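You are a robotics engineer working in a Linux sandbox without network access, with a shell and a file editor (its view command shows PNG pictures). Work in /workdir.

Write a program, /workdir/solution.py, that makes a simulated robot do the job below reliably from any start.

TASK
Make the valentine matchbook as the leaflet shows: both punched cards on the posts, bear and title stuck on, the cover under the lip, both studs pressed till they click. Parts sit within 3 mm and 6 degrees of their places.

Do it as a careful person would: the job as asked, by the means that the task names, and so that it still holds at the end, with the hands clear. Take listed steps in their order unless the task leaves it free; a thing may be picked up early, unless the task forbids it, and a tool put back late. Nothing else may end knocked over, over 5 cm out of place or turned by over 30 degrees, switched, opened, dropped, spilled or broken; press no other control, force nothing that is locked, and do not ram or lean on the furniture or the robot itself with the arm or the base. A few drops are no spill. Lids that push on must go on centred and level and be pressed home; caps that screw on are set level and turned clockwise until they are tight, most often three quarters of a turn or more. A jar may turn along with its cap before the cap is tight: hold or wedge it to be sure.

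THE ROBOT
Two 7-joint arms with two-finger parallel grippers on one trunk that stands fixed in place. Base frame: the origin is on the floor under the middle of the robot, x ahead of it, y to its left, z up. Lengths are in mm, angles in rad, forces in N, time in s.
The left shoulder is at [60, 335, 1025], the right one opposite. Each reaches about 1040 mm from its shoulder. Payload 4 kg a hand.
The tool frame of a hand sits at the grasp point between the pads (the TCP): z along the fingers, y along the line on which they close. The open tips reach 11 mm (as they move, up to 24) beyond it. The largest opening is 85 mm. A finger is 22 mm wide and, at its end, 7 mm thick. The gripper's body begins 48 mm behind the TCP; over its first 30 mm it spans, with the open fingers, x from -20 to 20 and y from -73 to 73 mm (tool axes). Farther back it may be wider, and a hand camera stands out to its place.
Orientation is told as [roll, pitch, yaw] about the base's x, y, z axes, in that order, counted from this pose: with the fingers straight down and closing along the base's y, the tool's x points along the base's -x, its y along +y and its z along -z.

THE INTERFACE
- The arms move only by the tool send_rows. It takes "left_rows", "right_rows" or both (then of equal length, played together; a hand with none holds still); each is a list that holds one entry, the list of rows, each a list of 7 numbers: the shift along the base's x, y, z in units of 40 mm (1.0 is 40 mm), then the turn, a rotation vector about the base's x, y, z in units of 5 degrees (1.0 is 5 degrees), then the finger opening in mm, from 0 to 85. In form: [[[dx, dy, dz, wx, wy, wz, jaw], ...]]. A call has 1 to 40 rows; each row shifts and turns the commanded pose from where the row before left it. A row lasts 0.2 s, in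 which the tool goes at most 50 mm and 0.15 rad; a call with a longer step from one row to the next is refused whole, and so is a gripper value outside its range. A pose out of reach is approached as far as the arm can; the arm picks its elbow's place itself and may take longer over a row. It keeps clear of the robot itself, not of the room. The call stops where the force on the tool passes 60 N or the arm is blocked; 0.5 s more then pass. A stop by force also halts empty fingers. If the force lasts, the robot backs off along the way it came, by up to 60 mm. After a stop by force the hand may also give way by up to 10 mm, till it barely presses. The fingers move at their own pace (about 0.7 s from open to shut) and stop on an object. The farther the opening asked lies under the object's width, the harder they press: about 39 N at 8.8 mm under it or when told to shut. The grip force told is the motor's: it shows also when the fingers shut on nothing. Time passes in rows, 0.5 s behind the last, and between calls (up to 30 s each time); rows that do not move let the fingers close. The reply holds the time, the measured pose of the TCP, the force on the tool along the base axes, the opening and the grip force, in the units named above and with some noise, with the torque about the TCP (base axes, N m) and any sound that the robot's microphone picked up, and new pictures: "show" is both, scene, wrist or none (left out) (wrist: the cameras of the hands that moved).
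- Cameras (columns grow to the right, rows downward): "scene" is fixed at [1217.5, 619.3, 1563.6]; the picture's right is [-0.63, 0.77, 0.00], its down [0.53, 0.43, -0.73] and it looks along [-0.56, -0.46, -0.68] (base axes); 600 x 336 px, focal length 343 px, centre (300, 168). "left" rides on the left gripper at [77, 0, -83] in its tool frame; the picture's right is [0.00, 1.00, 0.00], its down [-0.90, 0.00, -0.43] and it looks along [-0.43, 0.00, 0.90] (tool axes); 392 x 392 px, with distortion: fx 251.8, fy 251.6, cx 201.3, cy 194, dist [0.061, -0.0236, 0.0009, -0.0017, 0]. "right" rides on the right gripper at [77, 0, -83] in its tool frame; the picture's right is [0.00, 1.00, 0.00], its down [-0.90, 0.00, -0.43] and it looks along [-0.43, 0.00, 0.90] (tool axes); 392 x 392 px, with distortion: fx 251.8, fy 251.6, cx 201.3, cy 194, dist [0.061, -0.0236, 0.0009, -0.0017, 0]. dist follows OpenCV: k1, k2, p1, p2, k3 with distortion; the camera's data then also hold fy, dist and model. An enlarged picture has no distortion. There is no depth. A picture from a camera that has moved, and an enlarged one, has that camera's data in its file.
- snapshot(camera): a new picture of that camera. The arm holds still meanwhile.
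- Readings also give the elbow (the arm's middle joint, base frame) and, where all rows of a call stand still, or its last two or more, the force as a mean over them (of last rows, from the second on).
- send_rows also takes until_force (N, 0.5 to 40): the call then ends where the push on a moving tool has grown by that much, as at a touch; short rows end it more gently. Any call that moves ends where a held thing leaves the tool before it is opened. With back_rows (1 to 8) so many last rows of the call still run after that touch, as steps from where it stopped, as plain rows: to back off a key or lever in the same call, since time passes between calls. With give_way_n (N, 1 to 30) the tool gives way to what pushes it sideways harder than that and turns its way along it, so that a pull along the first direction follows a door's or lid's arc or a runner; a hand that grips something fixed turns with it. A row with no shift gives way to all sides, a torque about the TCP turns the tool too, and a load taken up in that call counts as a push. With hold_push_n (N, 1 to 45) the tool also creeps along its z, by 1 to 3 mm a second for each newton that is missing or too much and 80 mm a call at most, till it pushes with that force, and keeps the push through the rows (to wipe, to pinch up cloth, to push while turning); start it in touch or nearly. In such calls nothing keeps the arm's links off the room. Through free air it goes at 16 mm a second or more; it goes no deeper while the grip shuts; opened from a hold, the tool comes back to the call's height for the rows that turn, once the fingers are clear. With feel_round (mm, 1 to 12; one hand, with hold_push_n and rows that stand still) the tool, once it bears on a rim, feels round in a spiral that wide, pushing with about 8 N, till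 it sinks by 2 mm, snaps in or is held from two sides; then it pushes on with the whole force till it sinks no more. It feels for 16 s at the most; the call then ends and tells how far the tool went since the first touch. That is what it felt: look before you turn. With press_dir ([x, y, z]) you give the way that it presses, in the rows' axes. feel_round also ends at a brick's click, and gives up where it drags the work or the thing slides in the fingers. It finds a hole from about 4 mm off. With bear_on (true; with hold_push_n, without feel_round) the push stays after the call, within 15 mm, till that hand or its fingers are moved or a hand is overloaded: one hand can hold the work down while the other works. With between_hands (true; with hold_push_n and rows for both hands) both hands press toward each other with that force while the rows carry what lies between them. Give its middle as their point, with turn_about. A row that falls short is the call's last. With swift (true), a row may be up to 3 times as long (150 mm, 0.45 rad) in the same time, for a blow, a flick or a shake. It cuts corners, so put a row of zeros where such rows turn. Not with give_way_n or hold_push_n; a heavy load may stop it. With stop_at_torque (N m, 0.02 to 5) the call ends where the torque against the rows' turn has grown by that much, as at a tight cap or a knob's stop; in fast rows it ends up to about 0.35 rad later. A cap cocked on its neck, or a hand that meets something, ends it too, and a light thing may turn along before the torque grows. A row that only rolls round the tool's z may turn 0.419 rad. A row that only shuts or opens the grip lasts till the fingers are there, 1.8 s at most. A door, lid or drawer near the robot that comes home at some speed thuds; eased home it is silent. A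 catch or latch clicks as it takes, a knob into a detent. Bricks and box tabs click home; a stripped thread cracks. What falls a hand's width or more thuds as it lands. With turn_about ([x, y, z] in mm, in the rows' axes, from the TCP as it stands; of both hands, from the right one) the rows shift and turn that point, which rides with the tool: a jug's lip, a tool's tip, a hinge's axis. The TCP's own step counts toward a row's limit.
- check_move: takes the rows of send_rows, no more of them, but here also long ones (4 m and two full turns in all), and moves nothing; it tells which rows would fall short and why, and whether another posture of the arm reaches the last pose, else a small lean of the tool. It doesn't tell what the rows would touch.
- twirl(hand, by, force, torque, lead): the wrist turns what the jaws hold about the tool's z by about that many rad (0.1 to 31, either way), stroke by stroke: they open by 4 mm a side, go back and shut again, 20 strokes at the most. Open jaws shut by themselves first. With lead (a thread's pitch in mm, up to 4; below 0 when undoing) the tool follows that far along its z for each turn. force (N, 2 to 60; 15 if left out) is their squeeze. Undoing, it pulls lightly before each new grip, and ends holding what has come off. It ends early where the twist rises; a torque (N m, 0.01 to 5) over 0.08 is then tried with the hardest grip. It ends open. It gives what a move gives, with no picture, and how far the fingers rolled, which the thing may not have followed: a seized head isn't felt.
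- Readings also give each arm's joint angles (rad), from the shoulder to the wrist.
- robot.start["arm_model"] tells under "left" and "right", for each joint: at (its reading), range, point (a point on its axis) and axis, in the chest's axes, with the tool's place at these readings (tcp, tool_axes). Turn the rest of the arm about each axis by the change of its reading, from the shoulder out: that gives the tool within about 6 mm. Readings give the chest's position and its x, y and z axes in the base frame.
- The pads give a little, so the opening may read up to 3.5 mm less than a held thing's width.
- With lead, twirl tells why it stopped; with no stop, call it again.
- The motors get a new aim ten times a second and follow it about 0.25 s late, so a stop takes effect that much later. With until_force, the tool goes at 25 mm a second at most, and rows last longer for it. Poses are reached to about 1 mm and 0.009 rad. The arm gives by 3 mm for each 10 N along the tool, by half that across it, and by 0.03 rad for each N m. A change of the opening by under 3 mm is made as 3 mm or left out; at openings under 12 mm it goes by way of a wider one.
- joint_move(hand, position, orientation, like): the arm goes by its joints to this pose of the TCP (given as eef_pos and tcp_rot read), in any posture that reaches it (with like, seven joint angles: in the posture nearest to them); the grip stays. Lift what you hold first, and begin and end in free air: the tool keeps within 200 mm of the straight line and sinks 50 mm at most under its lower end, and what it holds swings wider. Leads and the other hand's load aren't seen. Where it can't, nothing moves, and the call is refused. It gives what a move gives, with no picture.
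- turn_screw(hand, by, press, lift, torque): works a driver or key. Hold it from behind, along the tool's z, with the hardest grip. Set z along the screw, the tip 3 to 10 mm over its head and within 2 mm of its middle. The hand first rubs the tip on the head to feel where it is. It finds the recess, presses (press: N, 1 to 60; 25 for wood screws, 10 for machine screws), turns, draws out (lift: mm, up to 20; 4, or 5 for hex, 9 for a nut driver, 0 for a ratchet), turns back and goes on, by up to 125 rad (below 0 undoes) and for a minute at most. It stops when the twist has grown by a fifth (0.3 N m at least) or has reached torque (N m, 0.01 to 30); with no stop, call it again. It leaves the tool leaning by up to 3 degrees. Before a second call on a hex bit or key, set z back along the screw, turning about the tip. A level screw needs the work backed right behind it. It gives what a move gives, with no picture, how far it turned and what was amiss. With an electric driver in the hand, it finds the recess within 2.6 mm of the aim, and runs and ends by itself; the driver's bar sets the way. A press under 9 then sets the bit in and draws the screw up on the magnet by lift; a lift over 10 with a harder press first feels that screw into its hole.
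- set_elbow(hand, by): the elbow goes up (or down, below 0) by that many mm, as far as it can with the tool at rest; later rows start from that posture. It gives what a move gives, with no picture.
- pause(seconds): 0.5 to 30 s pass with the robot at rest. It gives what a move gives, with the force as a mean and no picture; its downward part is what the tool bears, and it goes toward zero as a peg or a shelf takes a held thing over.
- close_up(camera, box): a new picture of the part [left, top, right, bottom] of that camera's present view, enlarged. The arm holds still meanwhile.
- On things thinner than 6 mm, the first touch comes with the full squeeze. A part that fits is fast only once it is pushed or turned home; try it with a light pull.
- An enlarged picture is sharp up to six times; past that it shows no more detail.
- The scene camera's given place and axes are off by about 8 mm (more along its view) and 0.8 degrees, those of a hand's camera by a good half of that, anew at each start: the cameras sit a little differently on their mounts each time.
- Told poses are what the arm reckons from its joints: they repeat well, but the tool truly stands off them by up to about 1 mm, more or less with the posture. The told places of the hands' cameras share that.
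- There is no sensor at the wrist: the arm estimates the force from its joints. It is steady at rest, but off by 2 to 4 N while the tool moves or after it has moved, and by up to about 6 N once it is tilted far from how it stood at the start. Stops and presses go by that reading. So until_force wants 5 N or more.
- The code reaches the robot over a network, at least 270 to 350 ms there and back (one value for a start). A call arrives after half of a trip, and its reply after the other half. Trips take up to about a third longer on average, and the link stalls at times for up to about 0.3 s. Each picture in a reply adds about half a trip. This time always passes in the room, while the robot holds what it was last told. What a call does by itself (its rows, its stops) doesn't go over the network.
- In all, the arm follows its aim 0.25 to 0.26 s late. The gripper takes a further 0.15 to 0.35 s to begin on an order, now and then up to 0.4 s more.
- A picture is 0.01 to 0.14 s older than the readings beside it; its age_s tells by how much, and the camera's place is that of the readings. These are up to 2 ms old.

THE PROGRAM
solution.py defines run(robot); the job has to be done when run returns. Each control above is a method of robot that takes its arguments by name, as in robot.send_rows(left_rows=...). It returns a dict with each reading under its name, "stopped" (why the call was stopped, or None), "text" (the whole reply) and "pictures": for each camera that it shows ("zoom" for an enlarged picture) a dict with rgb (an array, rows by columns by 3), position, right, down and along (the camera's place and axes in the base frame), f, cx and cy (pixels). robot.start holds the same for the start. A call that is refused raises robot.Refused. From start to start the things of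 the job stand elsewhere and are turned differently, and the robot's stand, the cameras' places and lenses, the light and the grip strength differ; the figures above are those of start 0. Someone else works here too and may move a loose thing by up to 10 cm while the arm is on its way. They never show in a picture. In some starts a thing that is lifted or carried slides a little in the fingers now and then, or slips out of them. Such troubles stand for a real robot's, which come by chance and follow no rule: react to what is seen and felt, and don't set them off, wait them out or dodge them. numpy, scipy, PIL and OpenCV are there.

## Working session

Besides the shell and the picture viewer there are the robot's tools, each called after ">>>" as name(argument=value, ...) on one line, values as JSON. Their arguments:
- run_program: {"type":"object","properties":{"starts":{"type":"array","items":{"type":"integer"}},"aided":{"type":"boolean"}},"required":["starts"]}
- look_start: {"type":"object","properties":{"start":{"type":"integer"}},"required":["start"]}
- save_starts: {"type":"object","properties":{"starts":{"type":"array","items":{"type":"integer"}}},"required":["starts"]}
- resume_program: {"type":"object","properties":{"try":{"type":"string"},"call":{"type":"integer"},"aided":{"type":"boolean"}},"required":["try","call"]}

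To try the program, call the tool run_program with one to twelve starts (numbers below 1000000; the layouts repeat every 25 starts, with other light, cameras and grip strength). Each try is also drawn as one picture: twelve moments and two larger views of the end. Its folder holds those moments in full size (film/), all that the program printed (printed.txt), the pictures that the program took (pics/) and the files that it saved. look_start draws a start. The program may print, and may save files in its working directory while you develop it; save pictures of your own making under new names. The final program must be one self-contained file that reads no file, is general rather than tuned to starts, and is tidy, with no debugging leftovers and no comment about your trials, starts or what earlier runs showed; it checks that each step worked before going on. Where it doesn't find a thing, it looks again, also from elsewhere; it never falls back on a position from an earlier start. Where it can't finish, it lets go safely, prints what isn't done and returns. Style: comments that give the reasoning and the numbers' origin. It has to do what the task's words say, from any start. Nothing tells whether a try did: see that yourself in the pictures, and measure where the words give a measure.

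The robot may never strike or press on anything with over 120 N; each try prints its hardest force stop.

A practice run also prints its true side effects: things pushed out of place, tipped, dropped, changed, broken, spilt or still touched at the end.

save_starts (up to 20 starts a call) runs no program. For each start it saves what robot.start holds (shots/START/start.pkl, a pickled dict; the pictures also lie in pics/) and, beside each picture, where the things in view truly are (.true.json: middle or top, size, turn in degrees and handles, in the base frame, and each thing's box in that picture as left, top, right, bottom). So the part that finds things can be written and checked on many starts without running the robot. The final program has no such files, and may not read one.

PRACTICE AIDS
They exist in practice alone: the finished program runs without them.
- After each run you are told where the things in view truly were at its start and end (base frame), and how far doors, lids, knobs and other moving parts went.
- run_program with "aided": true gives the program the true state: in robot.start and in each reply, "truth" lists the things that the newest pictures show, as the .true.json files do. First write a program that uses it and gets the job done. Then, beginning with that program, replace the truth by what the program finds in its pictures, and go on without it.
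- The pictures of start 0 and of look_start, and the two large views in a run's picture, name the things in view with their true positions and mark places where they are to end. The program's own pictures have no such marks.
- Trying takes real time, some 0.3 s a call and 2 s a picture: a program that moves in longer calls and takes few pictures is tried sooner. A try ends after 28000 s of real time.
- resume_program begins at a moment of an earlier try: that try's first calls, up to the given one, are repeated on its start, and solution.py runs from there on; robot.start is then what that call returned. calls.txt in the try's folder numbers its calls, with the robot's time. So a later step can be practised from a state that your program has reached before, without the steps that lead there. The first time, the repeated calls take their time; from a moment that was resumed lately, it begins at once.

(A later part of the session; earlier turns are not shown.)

```bash
cd /workdir; ls src dev; wc -l src/*; cat src/d_parts.py
```

```text
dev:
base.py
bench.py
build.sh
dbg.py
drop.py
e1.py
e2.py
e3.py
e4.py
e5.py
e6.py
e7.py
e8.py
ed.py
final.py
hh.py
last.sh
lay.py
leaf34.png
lg.sh
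mc_stud.py
mont.py
off.py
pt.py
sm.sh
stitch.py
t_hole.py
t_hunt.py
t_insp.py
t_socket.py
t_stud.py
util.py

src:
a_base.py
b_kit.py
c_job.py
d_parts.py
e_folds.py
f_studs.py
g_main.py
  480 src/a_base.py
  207 src/b_kit.py
  170 src/c_job.py
  390 src/d_parts.py
  139 src/e_folds.py
  364 src/f_studs.py
   81 src/g_main.py
 1831 total


# ---------------------------------------------------------------- cards and stickers

PITCH = 4.5     # a card is threaded holes first: at this slope they reach the bottom with the finger tips


class Book(Bench):
    """Keeping track of the book, which lies loose and creeps when it is touched, and of what lies about."""

    def __init__(self, robot):
        super().__init__(robot)
        self.closed = False
        self.parts = [Card("blue card", CARD, bed=(35, 185), place=(0, 2, 1.2)),
                      Card("pink card", CARD, bed=(35, -245), place=(0, 2, 2.4)),
                      Sticker("bear", BEAR, bed=(-60, 168), place=(0, -7.5, 4.8), hold=-8, pin=17,
                              route=[(-60, 118), (0, 118)]),
                      Title("title", TITLE, bed=(-60, -265), place=(0, -35, 9), hold=0, pin=3, route=[(-12, -265)])]

    def set_up(self):
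        super().set_up()
        for part in self.parts:
            part.frame = self.board.moved(part.bed)

    def things(self, but=None):
        """Boxes for all that a part may lie on or a finger run into, in the board's frame."""
        body, top = (CLOSED, COVER_TOP) if self.closed else (WRAP, 0)
        half, post_top = (7, STUD_TOP) if self.closed else (3, POST_TOP)
        shapes = [self.book(body.corners + top * UP)]
        shapes += [self.book([(x - half, y - half, post_top), (x + half, y + half, post_top)]) for x, y in POSTS]
        shapes += [part.frame(part.outline.corners) for part in self.parts if part is not but]
        return ROOM[:2] + FIXTURES + [bounds(self.board.local(points)) for points in shapes]

    def move_book(self, frame):
        self.book = Frame(vec(*frame.origin[:2], self.book.origin[2]), frame.level().axes)

    def fit_book(self, picture, outline=WRAP, height=0.0, reach=6.0):
        frame, agree = fit(picture, picture.red(), raised(self.book, height), outline, reach, vec(5, 5, 0.2, 0.05, 0.05, 3))
        log("book", raised(frame, -height).seen_from(self.board), agree.sum())
        if agree.sum() < 25:
            raise Failure("the wrap is no longer where it was")
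        self.move_book(frame)

    def measure_book(self, arm):
        """From where the hand stands. The plinth is as bright as the shut book, so its red lip gives the start."""
        if self.closed:
            picture = arm.zoom(self.book(CLOSED.corners), margin=20)
            self.move_book(fit(picture, picture.redness(), raised(self.book, COVER_TOP), LIP, 4)[0])
            self.fit_book(picture, CLOSED, COVER_TOP, reach=2.5)
        else:
            self.fit_book(arm.zoom(self.book(WRAP.corners), margin=20))

    def look_at_book(self):
        """Find the book within 10 cm of where it was, in a view that no hand hides."""
        arm = self.right
        self.make_way(arm)
        self.travel(arm, self.viewpoint(arm, self.book(0, 0 if self.closed else -30, 0), -90, 270, 25, -90, aside=25), jaw=85)
        picture = arm.snapshot()
        image, outline, height = (picture.redness(), LIP, COVER_TOP) if self.closed else (picture.red(), WRAP, 0)
        frame, score = search(picture, image, raised(self.book, height), (100, 100), outline, range(-21, 22, 3))
        log("book coarse", frame.seen_from(self.board), score)
        if score > 0.55:                    # else a fallen part spoils its shape, and its edges have to tell
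            self.move_book(frame)
        self.measure_book(arm)
        truth(arm.robot, "wrap", cam="right")

    def see_socket(self, picture, x):
        """The mouth of the post at x: a grey spot in a ring of brass, which the red lip may partly cover."""
        def contrast(flat, mouth, *_):
            ring = widened(mouth, 7) - mouth
            return cv2.matchTemplate(flat, ring / ring.sum() - mouth / mouth.sum(), cv2.TM_CCORR)

        image = np.clip(picture.yellowness() + self.closed * picture.redness(), 0, 0.2)
        socket, score = sweep(picture, image, self.book.moved((x, 43, POST_TOP)), (7, 7), SOCKET, [0], 0.1, contrast)
        log("socket", self.book.local(socket.origin), score)
        if score < (0.09 if self.closed else 0.02):     # a mouth gives 0.12 or more in the lip, 0.03 or more in the open
            raise Failure("a post's mouth is not to be seen")
        return socket

    def find_posts(self, picture):
        """The wrap's edges give its frame; the posts, which matter most, refine it unless they are hidden."""
        self.fit_book(picture)
        with suppress(Failure):
            a, b = (self.book.local(self.see_socket(picture, x).origin) - (x, 43, POST_TOP) for x in (18, -18))
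            if np.linalg.norm(a - b) < 1.5:
                self.book = self.book.moved((a + b) / 2)

    def on_book(self, part, end=82):
        """Whether a part's middle lies on the book, short of this y."""
        x, y, z = self.book.local(part.frame.origin)
        return abs(x) < 35 and (-53 if self.closed else -147) < y < end and z > -3

    def hold_book(self, part=None):
        """The left hand bears on the shut cover, between the posts, or beside a part that lies there."""
        x, y, _ = self.book.local(part.frame.origin) if part else (0, 0, 0)
        spot = (0, 15, COVER_TOP) if self.closed else (0, 46, 2.4) if y < 5 else (x - 24 if x > -4 else x + 24, y + 20, 2.4)
        hold = posed(CORNER, self.book.axes @ PRESSER, self.book(spot))
        self.travel(self.left, raised(hold, 15), jaw=0, height=25)
        self.left.lower(hold, 8, 2)
        if not self.left.press(6, depth=16):
            raise Failure("the left hand does not get a hold on the book")

    def lift_left(self):
        """Take the left hand off the book without dragging it."""
        self.left.ease()
        self.left.shift(12 * UP, speed=3, rest=0)
        self.left.shift(self.book.axes @ vec(-20, 35, 25))


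class Fetching(Book):
    """Finding a flat part and taking it, on its bed or wherever it has come to lie."""

    def look_down(self, arm, point, distance):
        """With the camera straight above, a thing's place in the picture does not depend on its height."""
        toward = bearing(arm.shoulder - point)
        self.make_way(arm)
        self.travel(arm, self.viewpoint(arm, point, toward, distance, 25, toward, aside=25), jaw=85)

    def rests(self, part, frame):
        """The ways in which a part can rest here: as low as the ground allows, tipped over an edge or just beside it."""
        frame = frame.level()
        points, plane = self.board.local(frame(part.area)), np.column_stack([np.ones(len(part.area)), part.area[:, :2]])
        rises = [heights(grown(self.things(part), doubt, 0), points) + part.outline.thickness - points[:, 2] for doubt in (0, -3)]
        solutions = [linprog([1, *weight], -plane, -rise, bounds=(None, None)).x
                     for rise in rises for weight in ((0, 0), (3, 0), (-3, 0), (0, 3), (0, -3))]
        for z, along_x, along_y in dict.fromkeys(tuple(solution.round(3)) for solution in solutions):
            yield frame.moved(z * UP, np.degrees(np.arctan([along_y, -along_x, 0])))

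    def look_closely(self, part, guess):
        """Whether the part lies within 16 mm of a guess. If so, its frame is brought up to date."""
        arm = self.right
        self.look_down(arm, guess.origin, 170)
        picture = arm.zoom(guess(part.outline.corners), margin=25)
        frame, likeness = part.hunt(picture, guess, (16, 16), range(-15, 16, 3), 1)
        frame, score = max((part.see(picture, rest) for rest in self.rests(part, frame)), key=lambda seen: seen[1])
        log("found", part.name, frame.seen_from(self.board), rotvec(frame.level().axes.T @ frame.axes), likeness, score); keep("found", picture, frame=frame)
        truth(arm.robot, part.name.split()[0] + " p", "padded " + part.name, cam=arm.side)
        if likeness > 0.5 and score > 0.6:
            part.frame, part.face, part.lost = frame, part.face or (picture, frame), False
        return not part.lost

    def find_part(self, part):
        """Look where it last lay; else over the board and the table round it, then closely at the likeliest spots."""
        if self.look_closely(part, part.frame):
            return
        spots = []
        for y in (200, 60, -90, -240):
            around = self.board.moved((-10, y, -2))
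            self.look_down(self.right, around.origin, 280)
            picture = self.right.snapshot(); keep("tile", picture)
            spots.append(part.hunt(picture, around, (130, 100), part.yaws, 2))
        log("spotted", part.name, *[v for f, s in spots for v in (self.board.local(f.origin)[:2].round(), s)])
        if part.face is None:               # its shape alone does not tell it from another part
            spots = [spot for spot in spots
                     if not any(near(spot[0].origin, other.frame.origin) for other in self.parts if other is not part)]
        for frame, _ in sorted(spots, key=lambda spot: -spot[1])[:3]:
            with self.guarded():
                if self.look_closely(part, frame):
                    return
        raise Failure(f"the {part.name} is nowhere to be seen")

    def choose_grip(self, part, frame, grips, end, spin=0):
        """The first grip (arm, point, axes, width, opening, depth) that has room at the part and can bring it to `end`.

        The fingers close across the part's x, or across its y if the grip is spun by a quarter turn.
        """
        boxes, spun, width = grown(self.things(part), 1.5, 0), turn(spin * UP), 2 * part.half[int(spin != 0)]
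        arms = [(self.right, -90)] + [(self.left, 90)] * isinstance(part, Card)
        for depth, spare, (y, lean), (arm, toward) in itertools.product((part.depth, part.least_depth), (12, 5), grips, arms):
            point, axes, opening = spun @ vec(0, y, 0), spun @ orient(-90, lean, toward), width + spare
            start, goal = (pinch(f(point), f.axes @ axes, width, depth) for f in (frame, end))
            if (all(self.free(arm, raised(start, up), jaw, boxes, 0.3) for up, jaw in ((0, width), (0, opening), (25, opening)))
                    and all(self.free(arm, raised(goal, up), opening) for up in (0, 25))):
                return arm, point, axes, width, opening, depth
        return None

    def pick(self, part, arm, point, axes, width, opening, depth):
        """Pinch a part by its edges and lift it. Gives its frame in the tool's."""
        def pose():
            return pinch(part.frame(point), part.frame.axes @ axes, width, depth)

        part.lost = True                    # until it is seen in its place
        part.misses += 1
        self.make_way(arm)
        self.travel(arm, raised(pose(), 25), jaw=opening)
        picture = arm.zoom(part.frame(part.outline.corners), margin=12)
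        frame, score = part.see(picture, part.frame)
        log("locate", part.name, frame.seen_from(self.board), score)
        if score < 0.55:
            raise Failure(f"the {part.name} is not where it was")
        part.frame = frame
        arm.lower(pose(), 8, 3, 0)
        if depth < part.depth:              # there is ground under its edges, and the finger tips have to scrape it
            arm.press(3, step=0.7, depth=7)
            log("scraped", arm.tool.origin - pose().origin, arm.aim.origin - pose().origin, arm.reading("ft_force"), arm.lean_and_yaw(axes))
            arm.shift((tip(width) - tip(opening)) * UP, speed=2, rest=0)
        arm.seize(width, width - 3, width - 6)          # gently, lest a card buckle
        log("gripped", arm.side, point, depth, arm.reading("grip_width"), arm.reading("grasp_force"), arm.tool.origin - pose().origin, arm.reading("ft_force"))
        held = part.frame.seen_from(arm.tool)
        if isinstance(part, Sticker) and self.on_book(part, end=55):    # its glue may have taken there
            self.hold_book(part)
            arm.shift(10 * UP, speed=1)
            log("peeled", arm.reading("ft_force"), arm.tool.origin - pose().origin)
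            self.lift_left()
        else:
            arm.shift(10 * UP, speed=5)
        part.misses = 0
        return held

    def plan_slide(self, part, end):
        """A shift after which a card lies flat and can be pinched: off a slope, or part way over an edge."""
        boxes, start = self.things(part), part.frame
        level = self.board.local(start.origin)[2] - part.outline.thickness
        if start.axes[2, 2] < 0.99:         # it leans by over 8 degrees
            foot = Frame(start.origin + 28 * heading(bearing(start.axes[:, 2])), start.axes)
            return next(self.rests(part, foot)).origin - start.origin
        middle = np.array([10 * heading(a) for a in range(0, 360, 45)])
        for angle, distance in itertools.product(sorted(range(-180, 180, 15), key=abs), range(8, 150, 4)):
            way = heading(self.book.yaw - 90 + angle)
            short, *path = [Frame(start.origin + step * way, start.axes) for step in np.r_[distance - 6, np.linspace(0, distance, 6)[1:]]]
            if (heights(boxes, self.board.local(path[-1](middle))).min() > level - 2
                    and all(heights(boxes, self.board.local(frame(part.area[::3]))).max() < level + 1 for frame in path)
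                    and self.choose_grip(part, short, part.grips()[:9], end)):
                return distance * way
        raise Failure(f"no hand can take the {part.name} as it lies")

    def slide(self, part, shift):
        """Drag a card by the finger tips, set behind its middle so that they stay over firm ground."""
        arm, jaw, way = self.right, 28, shift / np.linalg.norm(shift)
        spot = vec(*-(way @ part.frame.axes)[:2] * (part.half - 20), 0)
        pose = posed(vec(-11, 0, tip(jaw)), self.board.axes @ orient(-90, 45, -90), part.frame(spot))
        on_book = self.on_book(part, end=5)
        part.lost = True
        self.make_way(arm)
        self.travel(arm, raised(pose, 25), jaw=jaw)
        if on_book:
            self.hold_book()
        arm.lower(pose, 10, 5)
        arm.press(3, step=1, depth=12)
        arm.shift(1.25 * shift + 5 * way, speed=5)      # it creeps under the fingers by a fifth of the way, and they give
        log("slid", self.board.local(part.frame.origin + shift), arm.reading("ft_force"))
        arm.shift(20 * UP, speed=4)
        if on_book:
            self.lift_left()
            self.look_at_book()

    @staticmethod
    def carry(arm, held, stops):
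        arm.go(*[carrying(held, stop) for stop in stops])

    def return_to_bed(self, part, grip):
        arm, held = grip[0], self.pick(part, *grip)
        part.frame = self.board.moved(part.bed)
        self.travel(arm, carrying(held, raised(part.frame, 12)), height=15)
        arm.lower(carrying(held, part.frame), 5, 0)
        arm.release(arm.reading("grip_width") + 12)
        arm.shift(25 * UP, speed=4)

    def take(self, part, end):
        """Get hold of a part so that it can be brought to `end`. Gives the arm and the part's frame in the tool's.

        If it lies badly, any grip will do to put it back on its bed. A card can be slid, too; a sticker clings.
        """
        upright, bed = [(y, lean) for lean in (0, 20, -20) for y in part.spots], self.board.moved(part.bed)
        for _ in range(4):
            if part.lost:
                self.find_part(part)
            direct = self.choose_grip(part, part.frame, part.grips(), end)
            grips = list(filter(None, [direct, *(self.choose_grip(part, part.frame, upright, bed, spin) for spin in part.spins)]))
            if grips:
                grip = grips[part.misses % len(grips)]      # after a miss, another kind of grip
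                if grip is direct:
                    return grip[0], self.pick(part, *grip)
                self.return_to_bed(part, grip)
            elif isinstance(part, Card):
                self.slide(part, self.plan_slide(part, end))
        raise Failure(f"the {part.name} cannot be brought to where a hand can take it")


class Placing(Fetching):
    """Putting the flat parts on the book."""

    def misplacement(self, part):
        """How far a part lies off its place, as a share of what is allowed."""
        error = part.frame.seen_from(self.book.moved(part.place))
        log("misplaced", part.name, error)
        return max(np.linalg.norm(error.origin) / 3, np.linalg.norm(rotvec(error.axes)) / 6)

    def thread_card(self, part):
        def place(height, back=0.0):
            """The card with its holes' upper rims at this height over the posts' feet."""
            return self.book.moved((0, 43 - back, height), (-PITCH, 0, 0)).moved((0, -41, 0))

        def look():
            return arm.zoom(self.book([(x, y, 4) for x in (-35, 35) for y in (15, 82)]), margin=5)

        def card():
            return held.carried_by(arm.tool)

        if part.lost:
            self.find_part(part)
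            if self.misplacement(part) < 0.7:   # it has fallen over the posts just right; on top of them it would lie 3 mm higher
                self.check_card(self.right, part)
                return
        arm, held = self.take(part, place(POST_TOP))
        for _ in range(6):
            # High up the card hides the wrap, and its edges show against the dark mat.
            self.travel(arm, carrying(held, place(45)), height=25)
            held = part.follow(arm.zoom(card()(CARD.corners)), card(), vec(1, 5, 2, 4, 2, 1), 5)[0].seen_from(arm.tool)
            # Just short of the posts, one picture holds both them and the holes.
            arm.lower(carrying(held, place(POST_TOP + 3, back=14)), 6, 0)
            picture = look()
            self.find_posts(picture)
            held = part.follow(picture, card(), vec(2, 3, 0.05, 0.05, 0.5, 1))[0].seen_from(arm.tool)
            arm.lower(carrying(held, place(POST_TOP + 2)), 5, 3, 1.5, 0)
            log("above", self.book.local(card()(0, 41, 0)))
            arm.shift(-4.5 * UP, speed=1)
            holes = self.book.local(part.follow(look(), card(), vec(2, 0.1, 0.05, 5, 0.5, 1))[0](0, 41, 0))
            log("holes", holes)
            if holes[2] < POST_TOP - 0.7:
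                break
            arm.shift(10 * UP, speed=3)
        else:
            raise Failure(f"the {part.name} does not go onto the posts")
        arm.release(part.width + 7)
        arm.shift(25 * UP, speed=8)
        self.check_card(arm, part)

    def check_card(self, arm, part):
        picture = arm.zoom(self.book([(x, y, 0) for x in (-35, 35) for y in (-46, 82)]), margin=5)
        self.fit_book(picture)
        part.frame, score = part.follow(picture, self.book.moved(part.place), vec(2, 3, 0.3, 1, 0.3, 2))
        if score < 0.3 or self.misplacement(part) > 1:
            raise Failure(f"the {part.name} lies off its place")
        part.frame, part.lost = self.book.moved(part.place), False

    def stick(self, part):
        """The right hand brings a sticker. Its glue clings to fingers, so the left pins it down before they open."""
        def place():
            return self.book.moved(part.place)

        def see(guess):
            frame, score = part.see(arm.zoom(place()(part.outline.corners), margin=20), guess)
            if score < 0.6:
                raise Failure(f"the {part.name} is not over its place")
            return frame

        def pin(x, y, z):
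            return posed(CORNER, self.book.axes @ PRESSER, place()(x, part.pin + y, z))

        arm, gap = self.right, 1.6          # the finger tips reach 1.2 mm under the sticker
        self.look_at_book()
        if part.lost:
            self.find_part(part)
        if self.misplacement(part) < 0.8:   # it has fallen just right
            self.rest(arm)
            self.travel(self.left, pin(0, 0, 15), jaw=0, height=25)
            self.left.lower(pin(0, 0, 0), 8, 2)
        else:
            held = self.take(part, place())[1]
            from_bed = np.linalg.norm(self.board.local(part.frame.origin) - part.bed) < 15
            stops = [self.board.moved((x, y, 0)) for x, y in part.route] * int(from_bed) + [place()]
            level = place().origin[2] + 10
            self.carry(arm, held, [raised(frame, level - frame.origin[2]) for frame in [part.frame] + stops])
            self.measure_book(arm)
            self.travel(self.left, pin(-20, 40, 30), jaw=0)
            held = see(held.carried_by(arm.tool)).seen_from(arm.tool)
            arm.lower(carrying(held, place()), 8, 4, gap)
            log("lowered", place().local(held.carried_by(arm.tool).origin), arm.reading("ft_force"))
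            self.left.lower(pin(0, 0, gap), 12, 2)
        self.left.press(4, step=1)
        log("pinned", place().local(self.left.tool(CORNER)), self.left.reading("ft_force"), arm.reading("ft_force"))
        spot, holding = self.left.tool.origin, arm.source is not None
        if holding:                         # the open fingers keep the book down, should the sticker cling to the left one
            arm.release(part.width + 7)
            arm.shift(-1.5 * UP, speed=1)
        # Opening, they drag the cover out by about a millimetre, and a leaning spine sags under a lasting load.
        # So the left finger first takes the cover back, and then gives one short push of about 7 N.
        self.left.steer(spot + (holding and self.closed) * self.book.axes[:, 1])
        self.left.shift(-3 * UP, speed=1.5, rest=2)
        log("pressed", place().local(self.left.tool(CORNER)), self.left.reading("ft_force"))
        self.left.shift(8 * UP, speed=2)
        self.lift_left()
        log("stripper", arm.reading("ft_force"), place().local(arm.tool(-11, 0, tip(arm.jaw))))
        if holding:
            arm.shift(self.book.axes @ vec(0, -10, 25), speed=5)
        self.look_at_book()
        part.frame, part.lost = see(place()), False
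        if self.misplacement(part) > 1:     # pulling it off again would spoil the book
            print(f"not done: the {part.name} has stuck a little off its place")
```

```bash
cd /workdir; cat src/e_folds.py src/g_main.py
```

```text
LIP_HOLES = np.array([(-18, 69.5, 0), (18, 69.5, 0)])       # while the lip lies open
LIP_HOLE = Outline([2.2 * heading(a)[:2] for a in range(0, 360, 20)], 0.0)


class Flap:
    """A narrow strip and a panel that hinge on one end of the back, and the hand that folds them.

    Pushing on the panel bends the inner crease alone, and card springs back. So each crease is first
    overbent by itself: the inner one by pushing, the outer one by pinching the panel and swinging it.
    """

    def __init__(self, book, arm, side, strip, x, edge):
        self.book, self.arm, self.side, self.strip, self.x, self.edge = book, arm, side, strip, x, edge

    def step(self, inner, outer, along, roll, pitch, opening, off=0.5, outside=0.0):
        """Pose and opening that put the outer finger's tip `along` the panel, `off` its outer face.

        inner and outer are the creases' angles; the wrist leans outward by roll, toward the robot by pitch.
        """
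        a, c = np.radians(inner), np.radians(inner + outer)
        out = 52 + self.strip * np.cos(a) + along * np.cos(c) + off * np.sin(c)
        up = -0.5 + self.strip * np.sin(a) + along * np.sin(c) - off * np.cos(c)
        axes = self.book.axes @ turn(vec(-self.side * roll, 0, 0)) @ orient(180, pitch, 180)
        anchor = vec(self.edge, -self.side * (opening / 2 + outside), tip(opening))
        return posed(anchor, axes, self.book(self.x, self.side * out, up)), opening

    def play(self, steps, speed):
        try:
            self.arm.play([self.step(*step) for step in steps], speed)
        except Slip:                        # the flap stays between the fingers, so folding can go on
            self.arm.play([self.step(*steps[-1])], speed)
        if VERBOSE: hinges(self.arm.robot, str(steps[-1][:2]))


class Folds(Placing):
    def fold_cover(self):
        left, right = self.left, self.right
        cover = Flap(self.book, right, -1, 7, 0, 0)
        self.hold_book()
        start = cover.step(0, 0, 93, 45, 0, 30, 3.7)[0]
        self.travel(right, raised(start, 30), jaw=30)
        self.fit_book(right.zoom(self.book(WRAP.corners)))
        cover.book = self.book
        right.lower(cover.step(0, 0, 93, 45, 0, 30, 3.7)[0], 6, 0)
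        cover.play([(0, 0, 85, 45, 0, 30, 4)], 3)
        cover.play([(3, 3, 84.5, 45, 0, 30, 4), (8, 7, 83, 45, 0, 30, 3), (17, 13, 78, 45, 0, 30, 2)]
                   + [(inner, 10, 75, 45, 0, 30) for inner in (35, 50, 65, 80, 95, 108, 118)], 8)
        cover.play([(105, 7, 75, 40, 5, 30), (95, 7, 75, 30, 10, 30), (85, 5, 75, 15, 20, 30), (77, 3, 75, 10, 30, 30)], 8)
        cover.play([(77, 3, 75, 10, 30, opening) for opening in (20, 10, 0, 0, 0)], 3)
        cover.play([(inner, 80 - inner, 75, 10, 30, 0) for inner in (60, 40, 20, 0, -22)], 2)
        cover.play([(-22, angle + 22, 75, 90 - angle, 30, 0) for angle in (88, 94)], 8)
        cover.play([(inner, 94 - inner, 75, -4, 30, 0) for inner in (0, 20, 35, 50)], 2)
        cover.play([(50, 44, 75, -4, 30, opening) for opening in (10, 20, 30)], 3)
        cover.play([(56, 56, 72, 5, 20, 30), (62, 62, 68, 25, 10, 30), (70, 70, 65, 45, 0, 30),
                    (76, 76, 65, 45, 0, 30, 2)], 8)
        cover.play([(76, 76, 65, 45, 0, opening, 2) for opening in (20, 10, 0)], 3)
        left.shift(8 * UP, speed=3, rest=0)
        left.shift(self.book.axes @ vec(-20, 30, 30), speed=10)
        cover.play([(85, 85, 65, 45, 0, 0, 4), (90, 90, 62, 45, 0, 0, 7)], 5)
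        if not right.press(10, depth=24):
            raise Failure("the right hand does not get the cover down")
        log("cover held", self.book.local(right.tool(0, 7, tip(0))), right.reading("ft_force"))
        hinges(right.robot, "cover down")

    def check_cover(self, picture):
        """The folded cover ends short of the posts: the card's pink shows between them, but not behind them."""
        card, cover = (tint(picture.colour(plane_grid(self.book.moved(middle), 10, half, 1)), 0.1)
                       for middle, half in (((2, 45, 2.4), 3), ((12, 26, COVER_TOP), 6)))
        log("cover check", np.linalg.norm(card - cover))
        if np.linalg.norm(card - cover) < 0.035:    # a third of what the two colours differ by
            raise Failure("the cover does not lie over the cards")

    def find_open_lip(self, picture):
        """By its two holes, through which the dark mat shows; a finger hides part of its end."""
        holes = [search(picture, -picture.red(), self.book.moved(hole), (6, 6), LIP_HOLE, [0], 0.25, 2.5) for hole in LIP_HOLES]
        shifts = self.book.local([hole.origin for hole, _ in holes]) - LIP_HOLES
        log("open lip", shifts, *[score for _, score in holes])
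        if min(score for _, score in holes) < 0.6 or np.linalg.norm(shifts[0] - shifts[1]) > 2.5:
            raise Failure("the lip does not lie open where it should")
        self.book = self.book.moved(shifts.mean(0))

    def fold_lip(self):
        left = self.left
        lip = Flap(self.book, left, 1, 8, -22, -11)
        self.travel(left, raised(lip.step(0, 0, 32, 40, 30, 30, 4)[0], 25), jaw=30, height=35)
        picture = left.zoom(self.book([(x, y, 0) for x in (-35, 35) for y in (50, 82)]), margin=15)
        self.find_open_lip(picture)
        self.check_cover(picture)
        lip.book = self.book
        left.lower(lip.step(0, 0, 28, 40, 30, 30, 4)[0], 8, 3, 0)
        lip.play([(0, 0, 18.5, 40, 30, 30, 4.3)], 3)
        lip.play([(3, 3, 18, 40, 30, 30, 3.5), (10, 8, 17, 40, 30, 30, 2.5), (22, 12, 15, 40, 30, 30, 1.5)]
                 + [(inner, 8, 13, 40, 30, 30) for inner in (42, 57, 72, 87, 102, 118)], 3)
        lip.play([(95, 7, 13, 30, 30, 30), (85, 5, 12, 20, 30, 30), (77, 3, 11, 10, 30, 30)], 3)
        lip.play([(77, 3, 11, 10, 30, opening) for opening in (20, 10, 0, 0, 0)], 3)
        lip.play([(inner, 80 - inner, 11, 10, 30, 0) for inner in (60, 40, 20, 0)] + [(0, 85, 11, 5, 30, 0)], 2)
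        lip.play([(inner, 85 - inner, 11, 5, 30, 0) for inner in (20, 35, 48)], 2)
        left.grip(30)                       # the arm keeps still: the fingers open late and would carry the lip along
        lip.play([(45, 38, 11, 5, 30, 30), (56, 56, 12, 10, 30, 30), (62, 62, 13, 25, 30, 30), (70, 70, 13, 40, 30, 30)], 3)
        lip.play([(76, 76, 8, 42, 30, 30, 0.5, 7), (81, 81, 9, 45, 30, 30, 0.5, 7)], 1.5)
        lip.play([(81, 81, 9, 45, 30, opening, 0.5, 7) for opening in (25, 20, 15, 10, 0, 0, 0)], 1)
        lip.play([(85, 85, 9, 40, 30, 0, 0.5, 7)], 1)
        self.seat_lip()

    def lip_error(self):
        """By how much the lip's free hole lies beyond its post.

        The book creeps by up to 2 mm in folding, so small errors are told by where the post's brass begins in the hole.
        """
        around = self.book.moved((18, 43, LIP_TOP))
        picture = self.left.zoom(around.origin, 16)
        darkness = -np.minimum(picture.red(), 1.8 * picture.rgb[..., 2])    # red and white count alike, brass as dark
        hole, score = search(picture, darkness, around, (2, 8), LIP_HOLE, [0], 0.25, 2.5)
        if score < 0.5:
            raise Failure("the lip's hole is not to be seen")
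        brass = picture.sample(picture.yellowness(), plane_grid(hole, 0.5, 2.5, 0.1)).mean(0) > 0.065
        beyond, rim = around.local(hole.origin)[1], np.argmax([*brass, True]) / 10 - 2.5
        log("hole", around.local(hole.origin), score, -1.8 - rim, self.book.local(self.left.tool(-11, -7, tip(0))), self.left.reading("ft_force")); keep("hole", picture, around=around)
        hinges(self.left.robot, "lip down")
        return beyond if beyond > 3.5 else -1.8 - rim   # in a seated hole the brass begins 1.8 mm short of the middle

    def seat_lip(self):
        """Press the lip down and work it along till its holes lie over the posts."""
        left, along = self.left, self.book.axes[:, 1]
        if not left.press(4, depth=14):
            raise Failure("the left hand does not get the lip down")
        error = self.lip_error()
        if error < -1.4:                    # the foot leans in; pressed beyond the posts, the lip levers it up
            left.ease()
            left.shift(6 * UP - 7 * along, speed=2)
            left.press(6, depth=14)
        for _ in range(4):                  # after more steps than these the finger would run off the lip
            if abs(error) > 1.4:            # a stud's point finds the post through a hole that is this far off
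                left.shift(-np.sign(error) * 2 * along, speed=0.5, rest=2)
                error = self.lip_error()
        if abs(error) > 3:
            raise Failure("the lip's holes do not come over the posts")


class Matchbook(Studs):
    """The job, step by step."""

    def persist(self, step, *arguments, tries=8):
        """Repeat a step until it has worked."""
        for again in range(tries):
            with self.guarded():
                if again and self.book is not None and len(self.hands()) == 2:
                    self.look_at_book()
                return step(*arguments)
        raise GiveUp(f"gave up after {tries} tries")

    def find_parts(self):
        """Get to know how each part looks while it lies alone on its bed."""
        for part in sorted(self.parts, key=lambda part: part.bed[1]):
            if part.lost:
                self.find_part(part)

    def fold(self):
        """Fold both flaps. The left hand stays on the lip, which would spring back."""
        self.check_card(self.right, self.parts[1])      # sticking the bear on may have lifted it
        self.gather_studs(2)
        self.make_way(self.left)
        self.fold_cover(); checkpoint(self, "cover")
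        self.right.busy = True
        self.persist(self.fold_lip, tries=3)
        self.right.busy, self.left.busy, self.closed = False, True, True
        self.right.ease()
        self.right.shift(15 * UP, speed=4)

    def leave_lip(self):
        self.left.busy = False
        self.left.ease()
        self.left.shift(20 * UP, speed=4)
        self.left.shift(self.book.axes @ vec(-20, 40, 20))

    def first_stud(self):
        self.fasten(18)
        hinges(self.left.robot, "stud 1")
        self.leave_lip()

    def steps(self):
        blue, pink, bear, title = self.parts
        return [("finding the wrap", self.persist, self.set_up),
                ("finding the parts", self.persist, self.find_parts),
                ("standing the studs up", self.gather_studs, 2),
                ("threading the blue card", self.persist, self.thread_card, blue),
                ("threading the pink card", self.persist, self.thread_card, pink),
                ("sticking the bear on", self.persist, self.stick, bear),
                ("folding cover and lip", self.fold),
                ("pressing the first stud in", self.persist, self.first_stud),
                ("pressing the second stud in", self.persist, self.fasten, -18),
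                ("sticking the title on", self.persist, self.stick, title)]

    def make(self):
        steps = self.steps()
        steps = steps[getattr(self, "resume", 0):]  # DEBUG
        try:
            while steps:
                self.now = steps[0][0]  # DEBUG
                _, step, *arguments = steps[0]
                step(*arguments)
                checkpoint(self, self.now)
                steps.pop(0)
        except Exception as trouble:        # whatever it was, the hands have to end empty and clear
            log("CRASH", where(), repr(trouble))
            print(f"stopped: {trouble}")
            for name, *_ in steps:
                print(f"not done: {name}")
        for arm in (self.right, self.left):
            with suppress(Failure):
                self.let_go(arm)
        for arm in (self.left, self.right):
            with suppress(Failure):
                arm.go(arm.home) if self.board is None else self.rest(arm)


def run(robot):
    Matchbook(robot).make()
```

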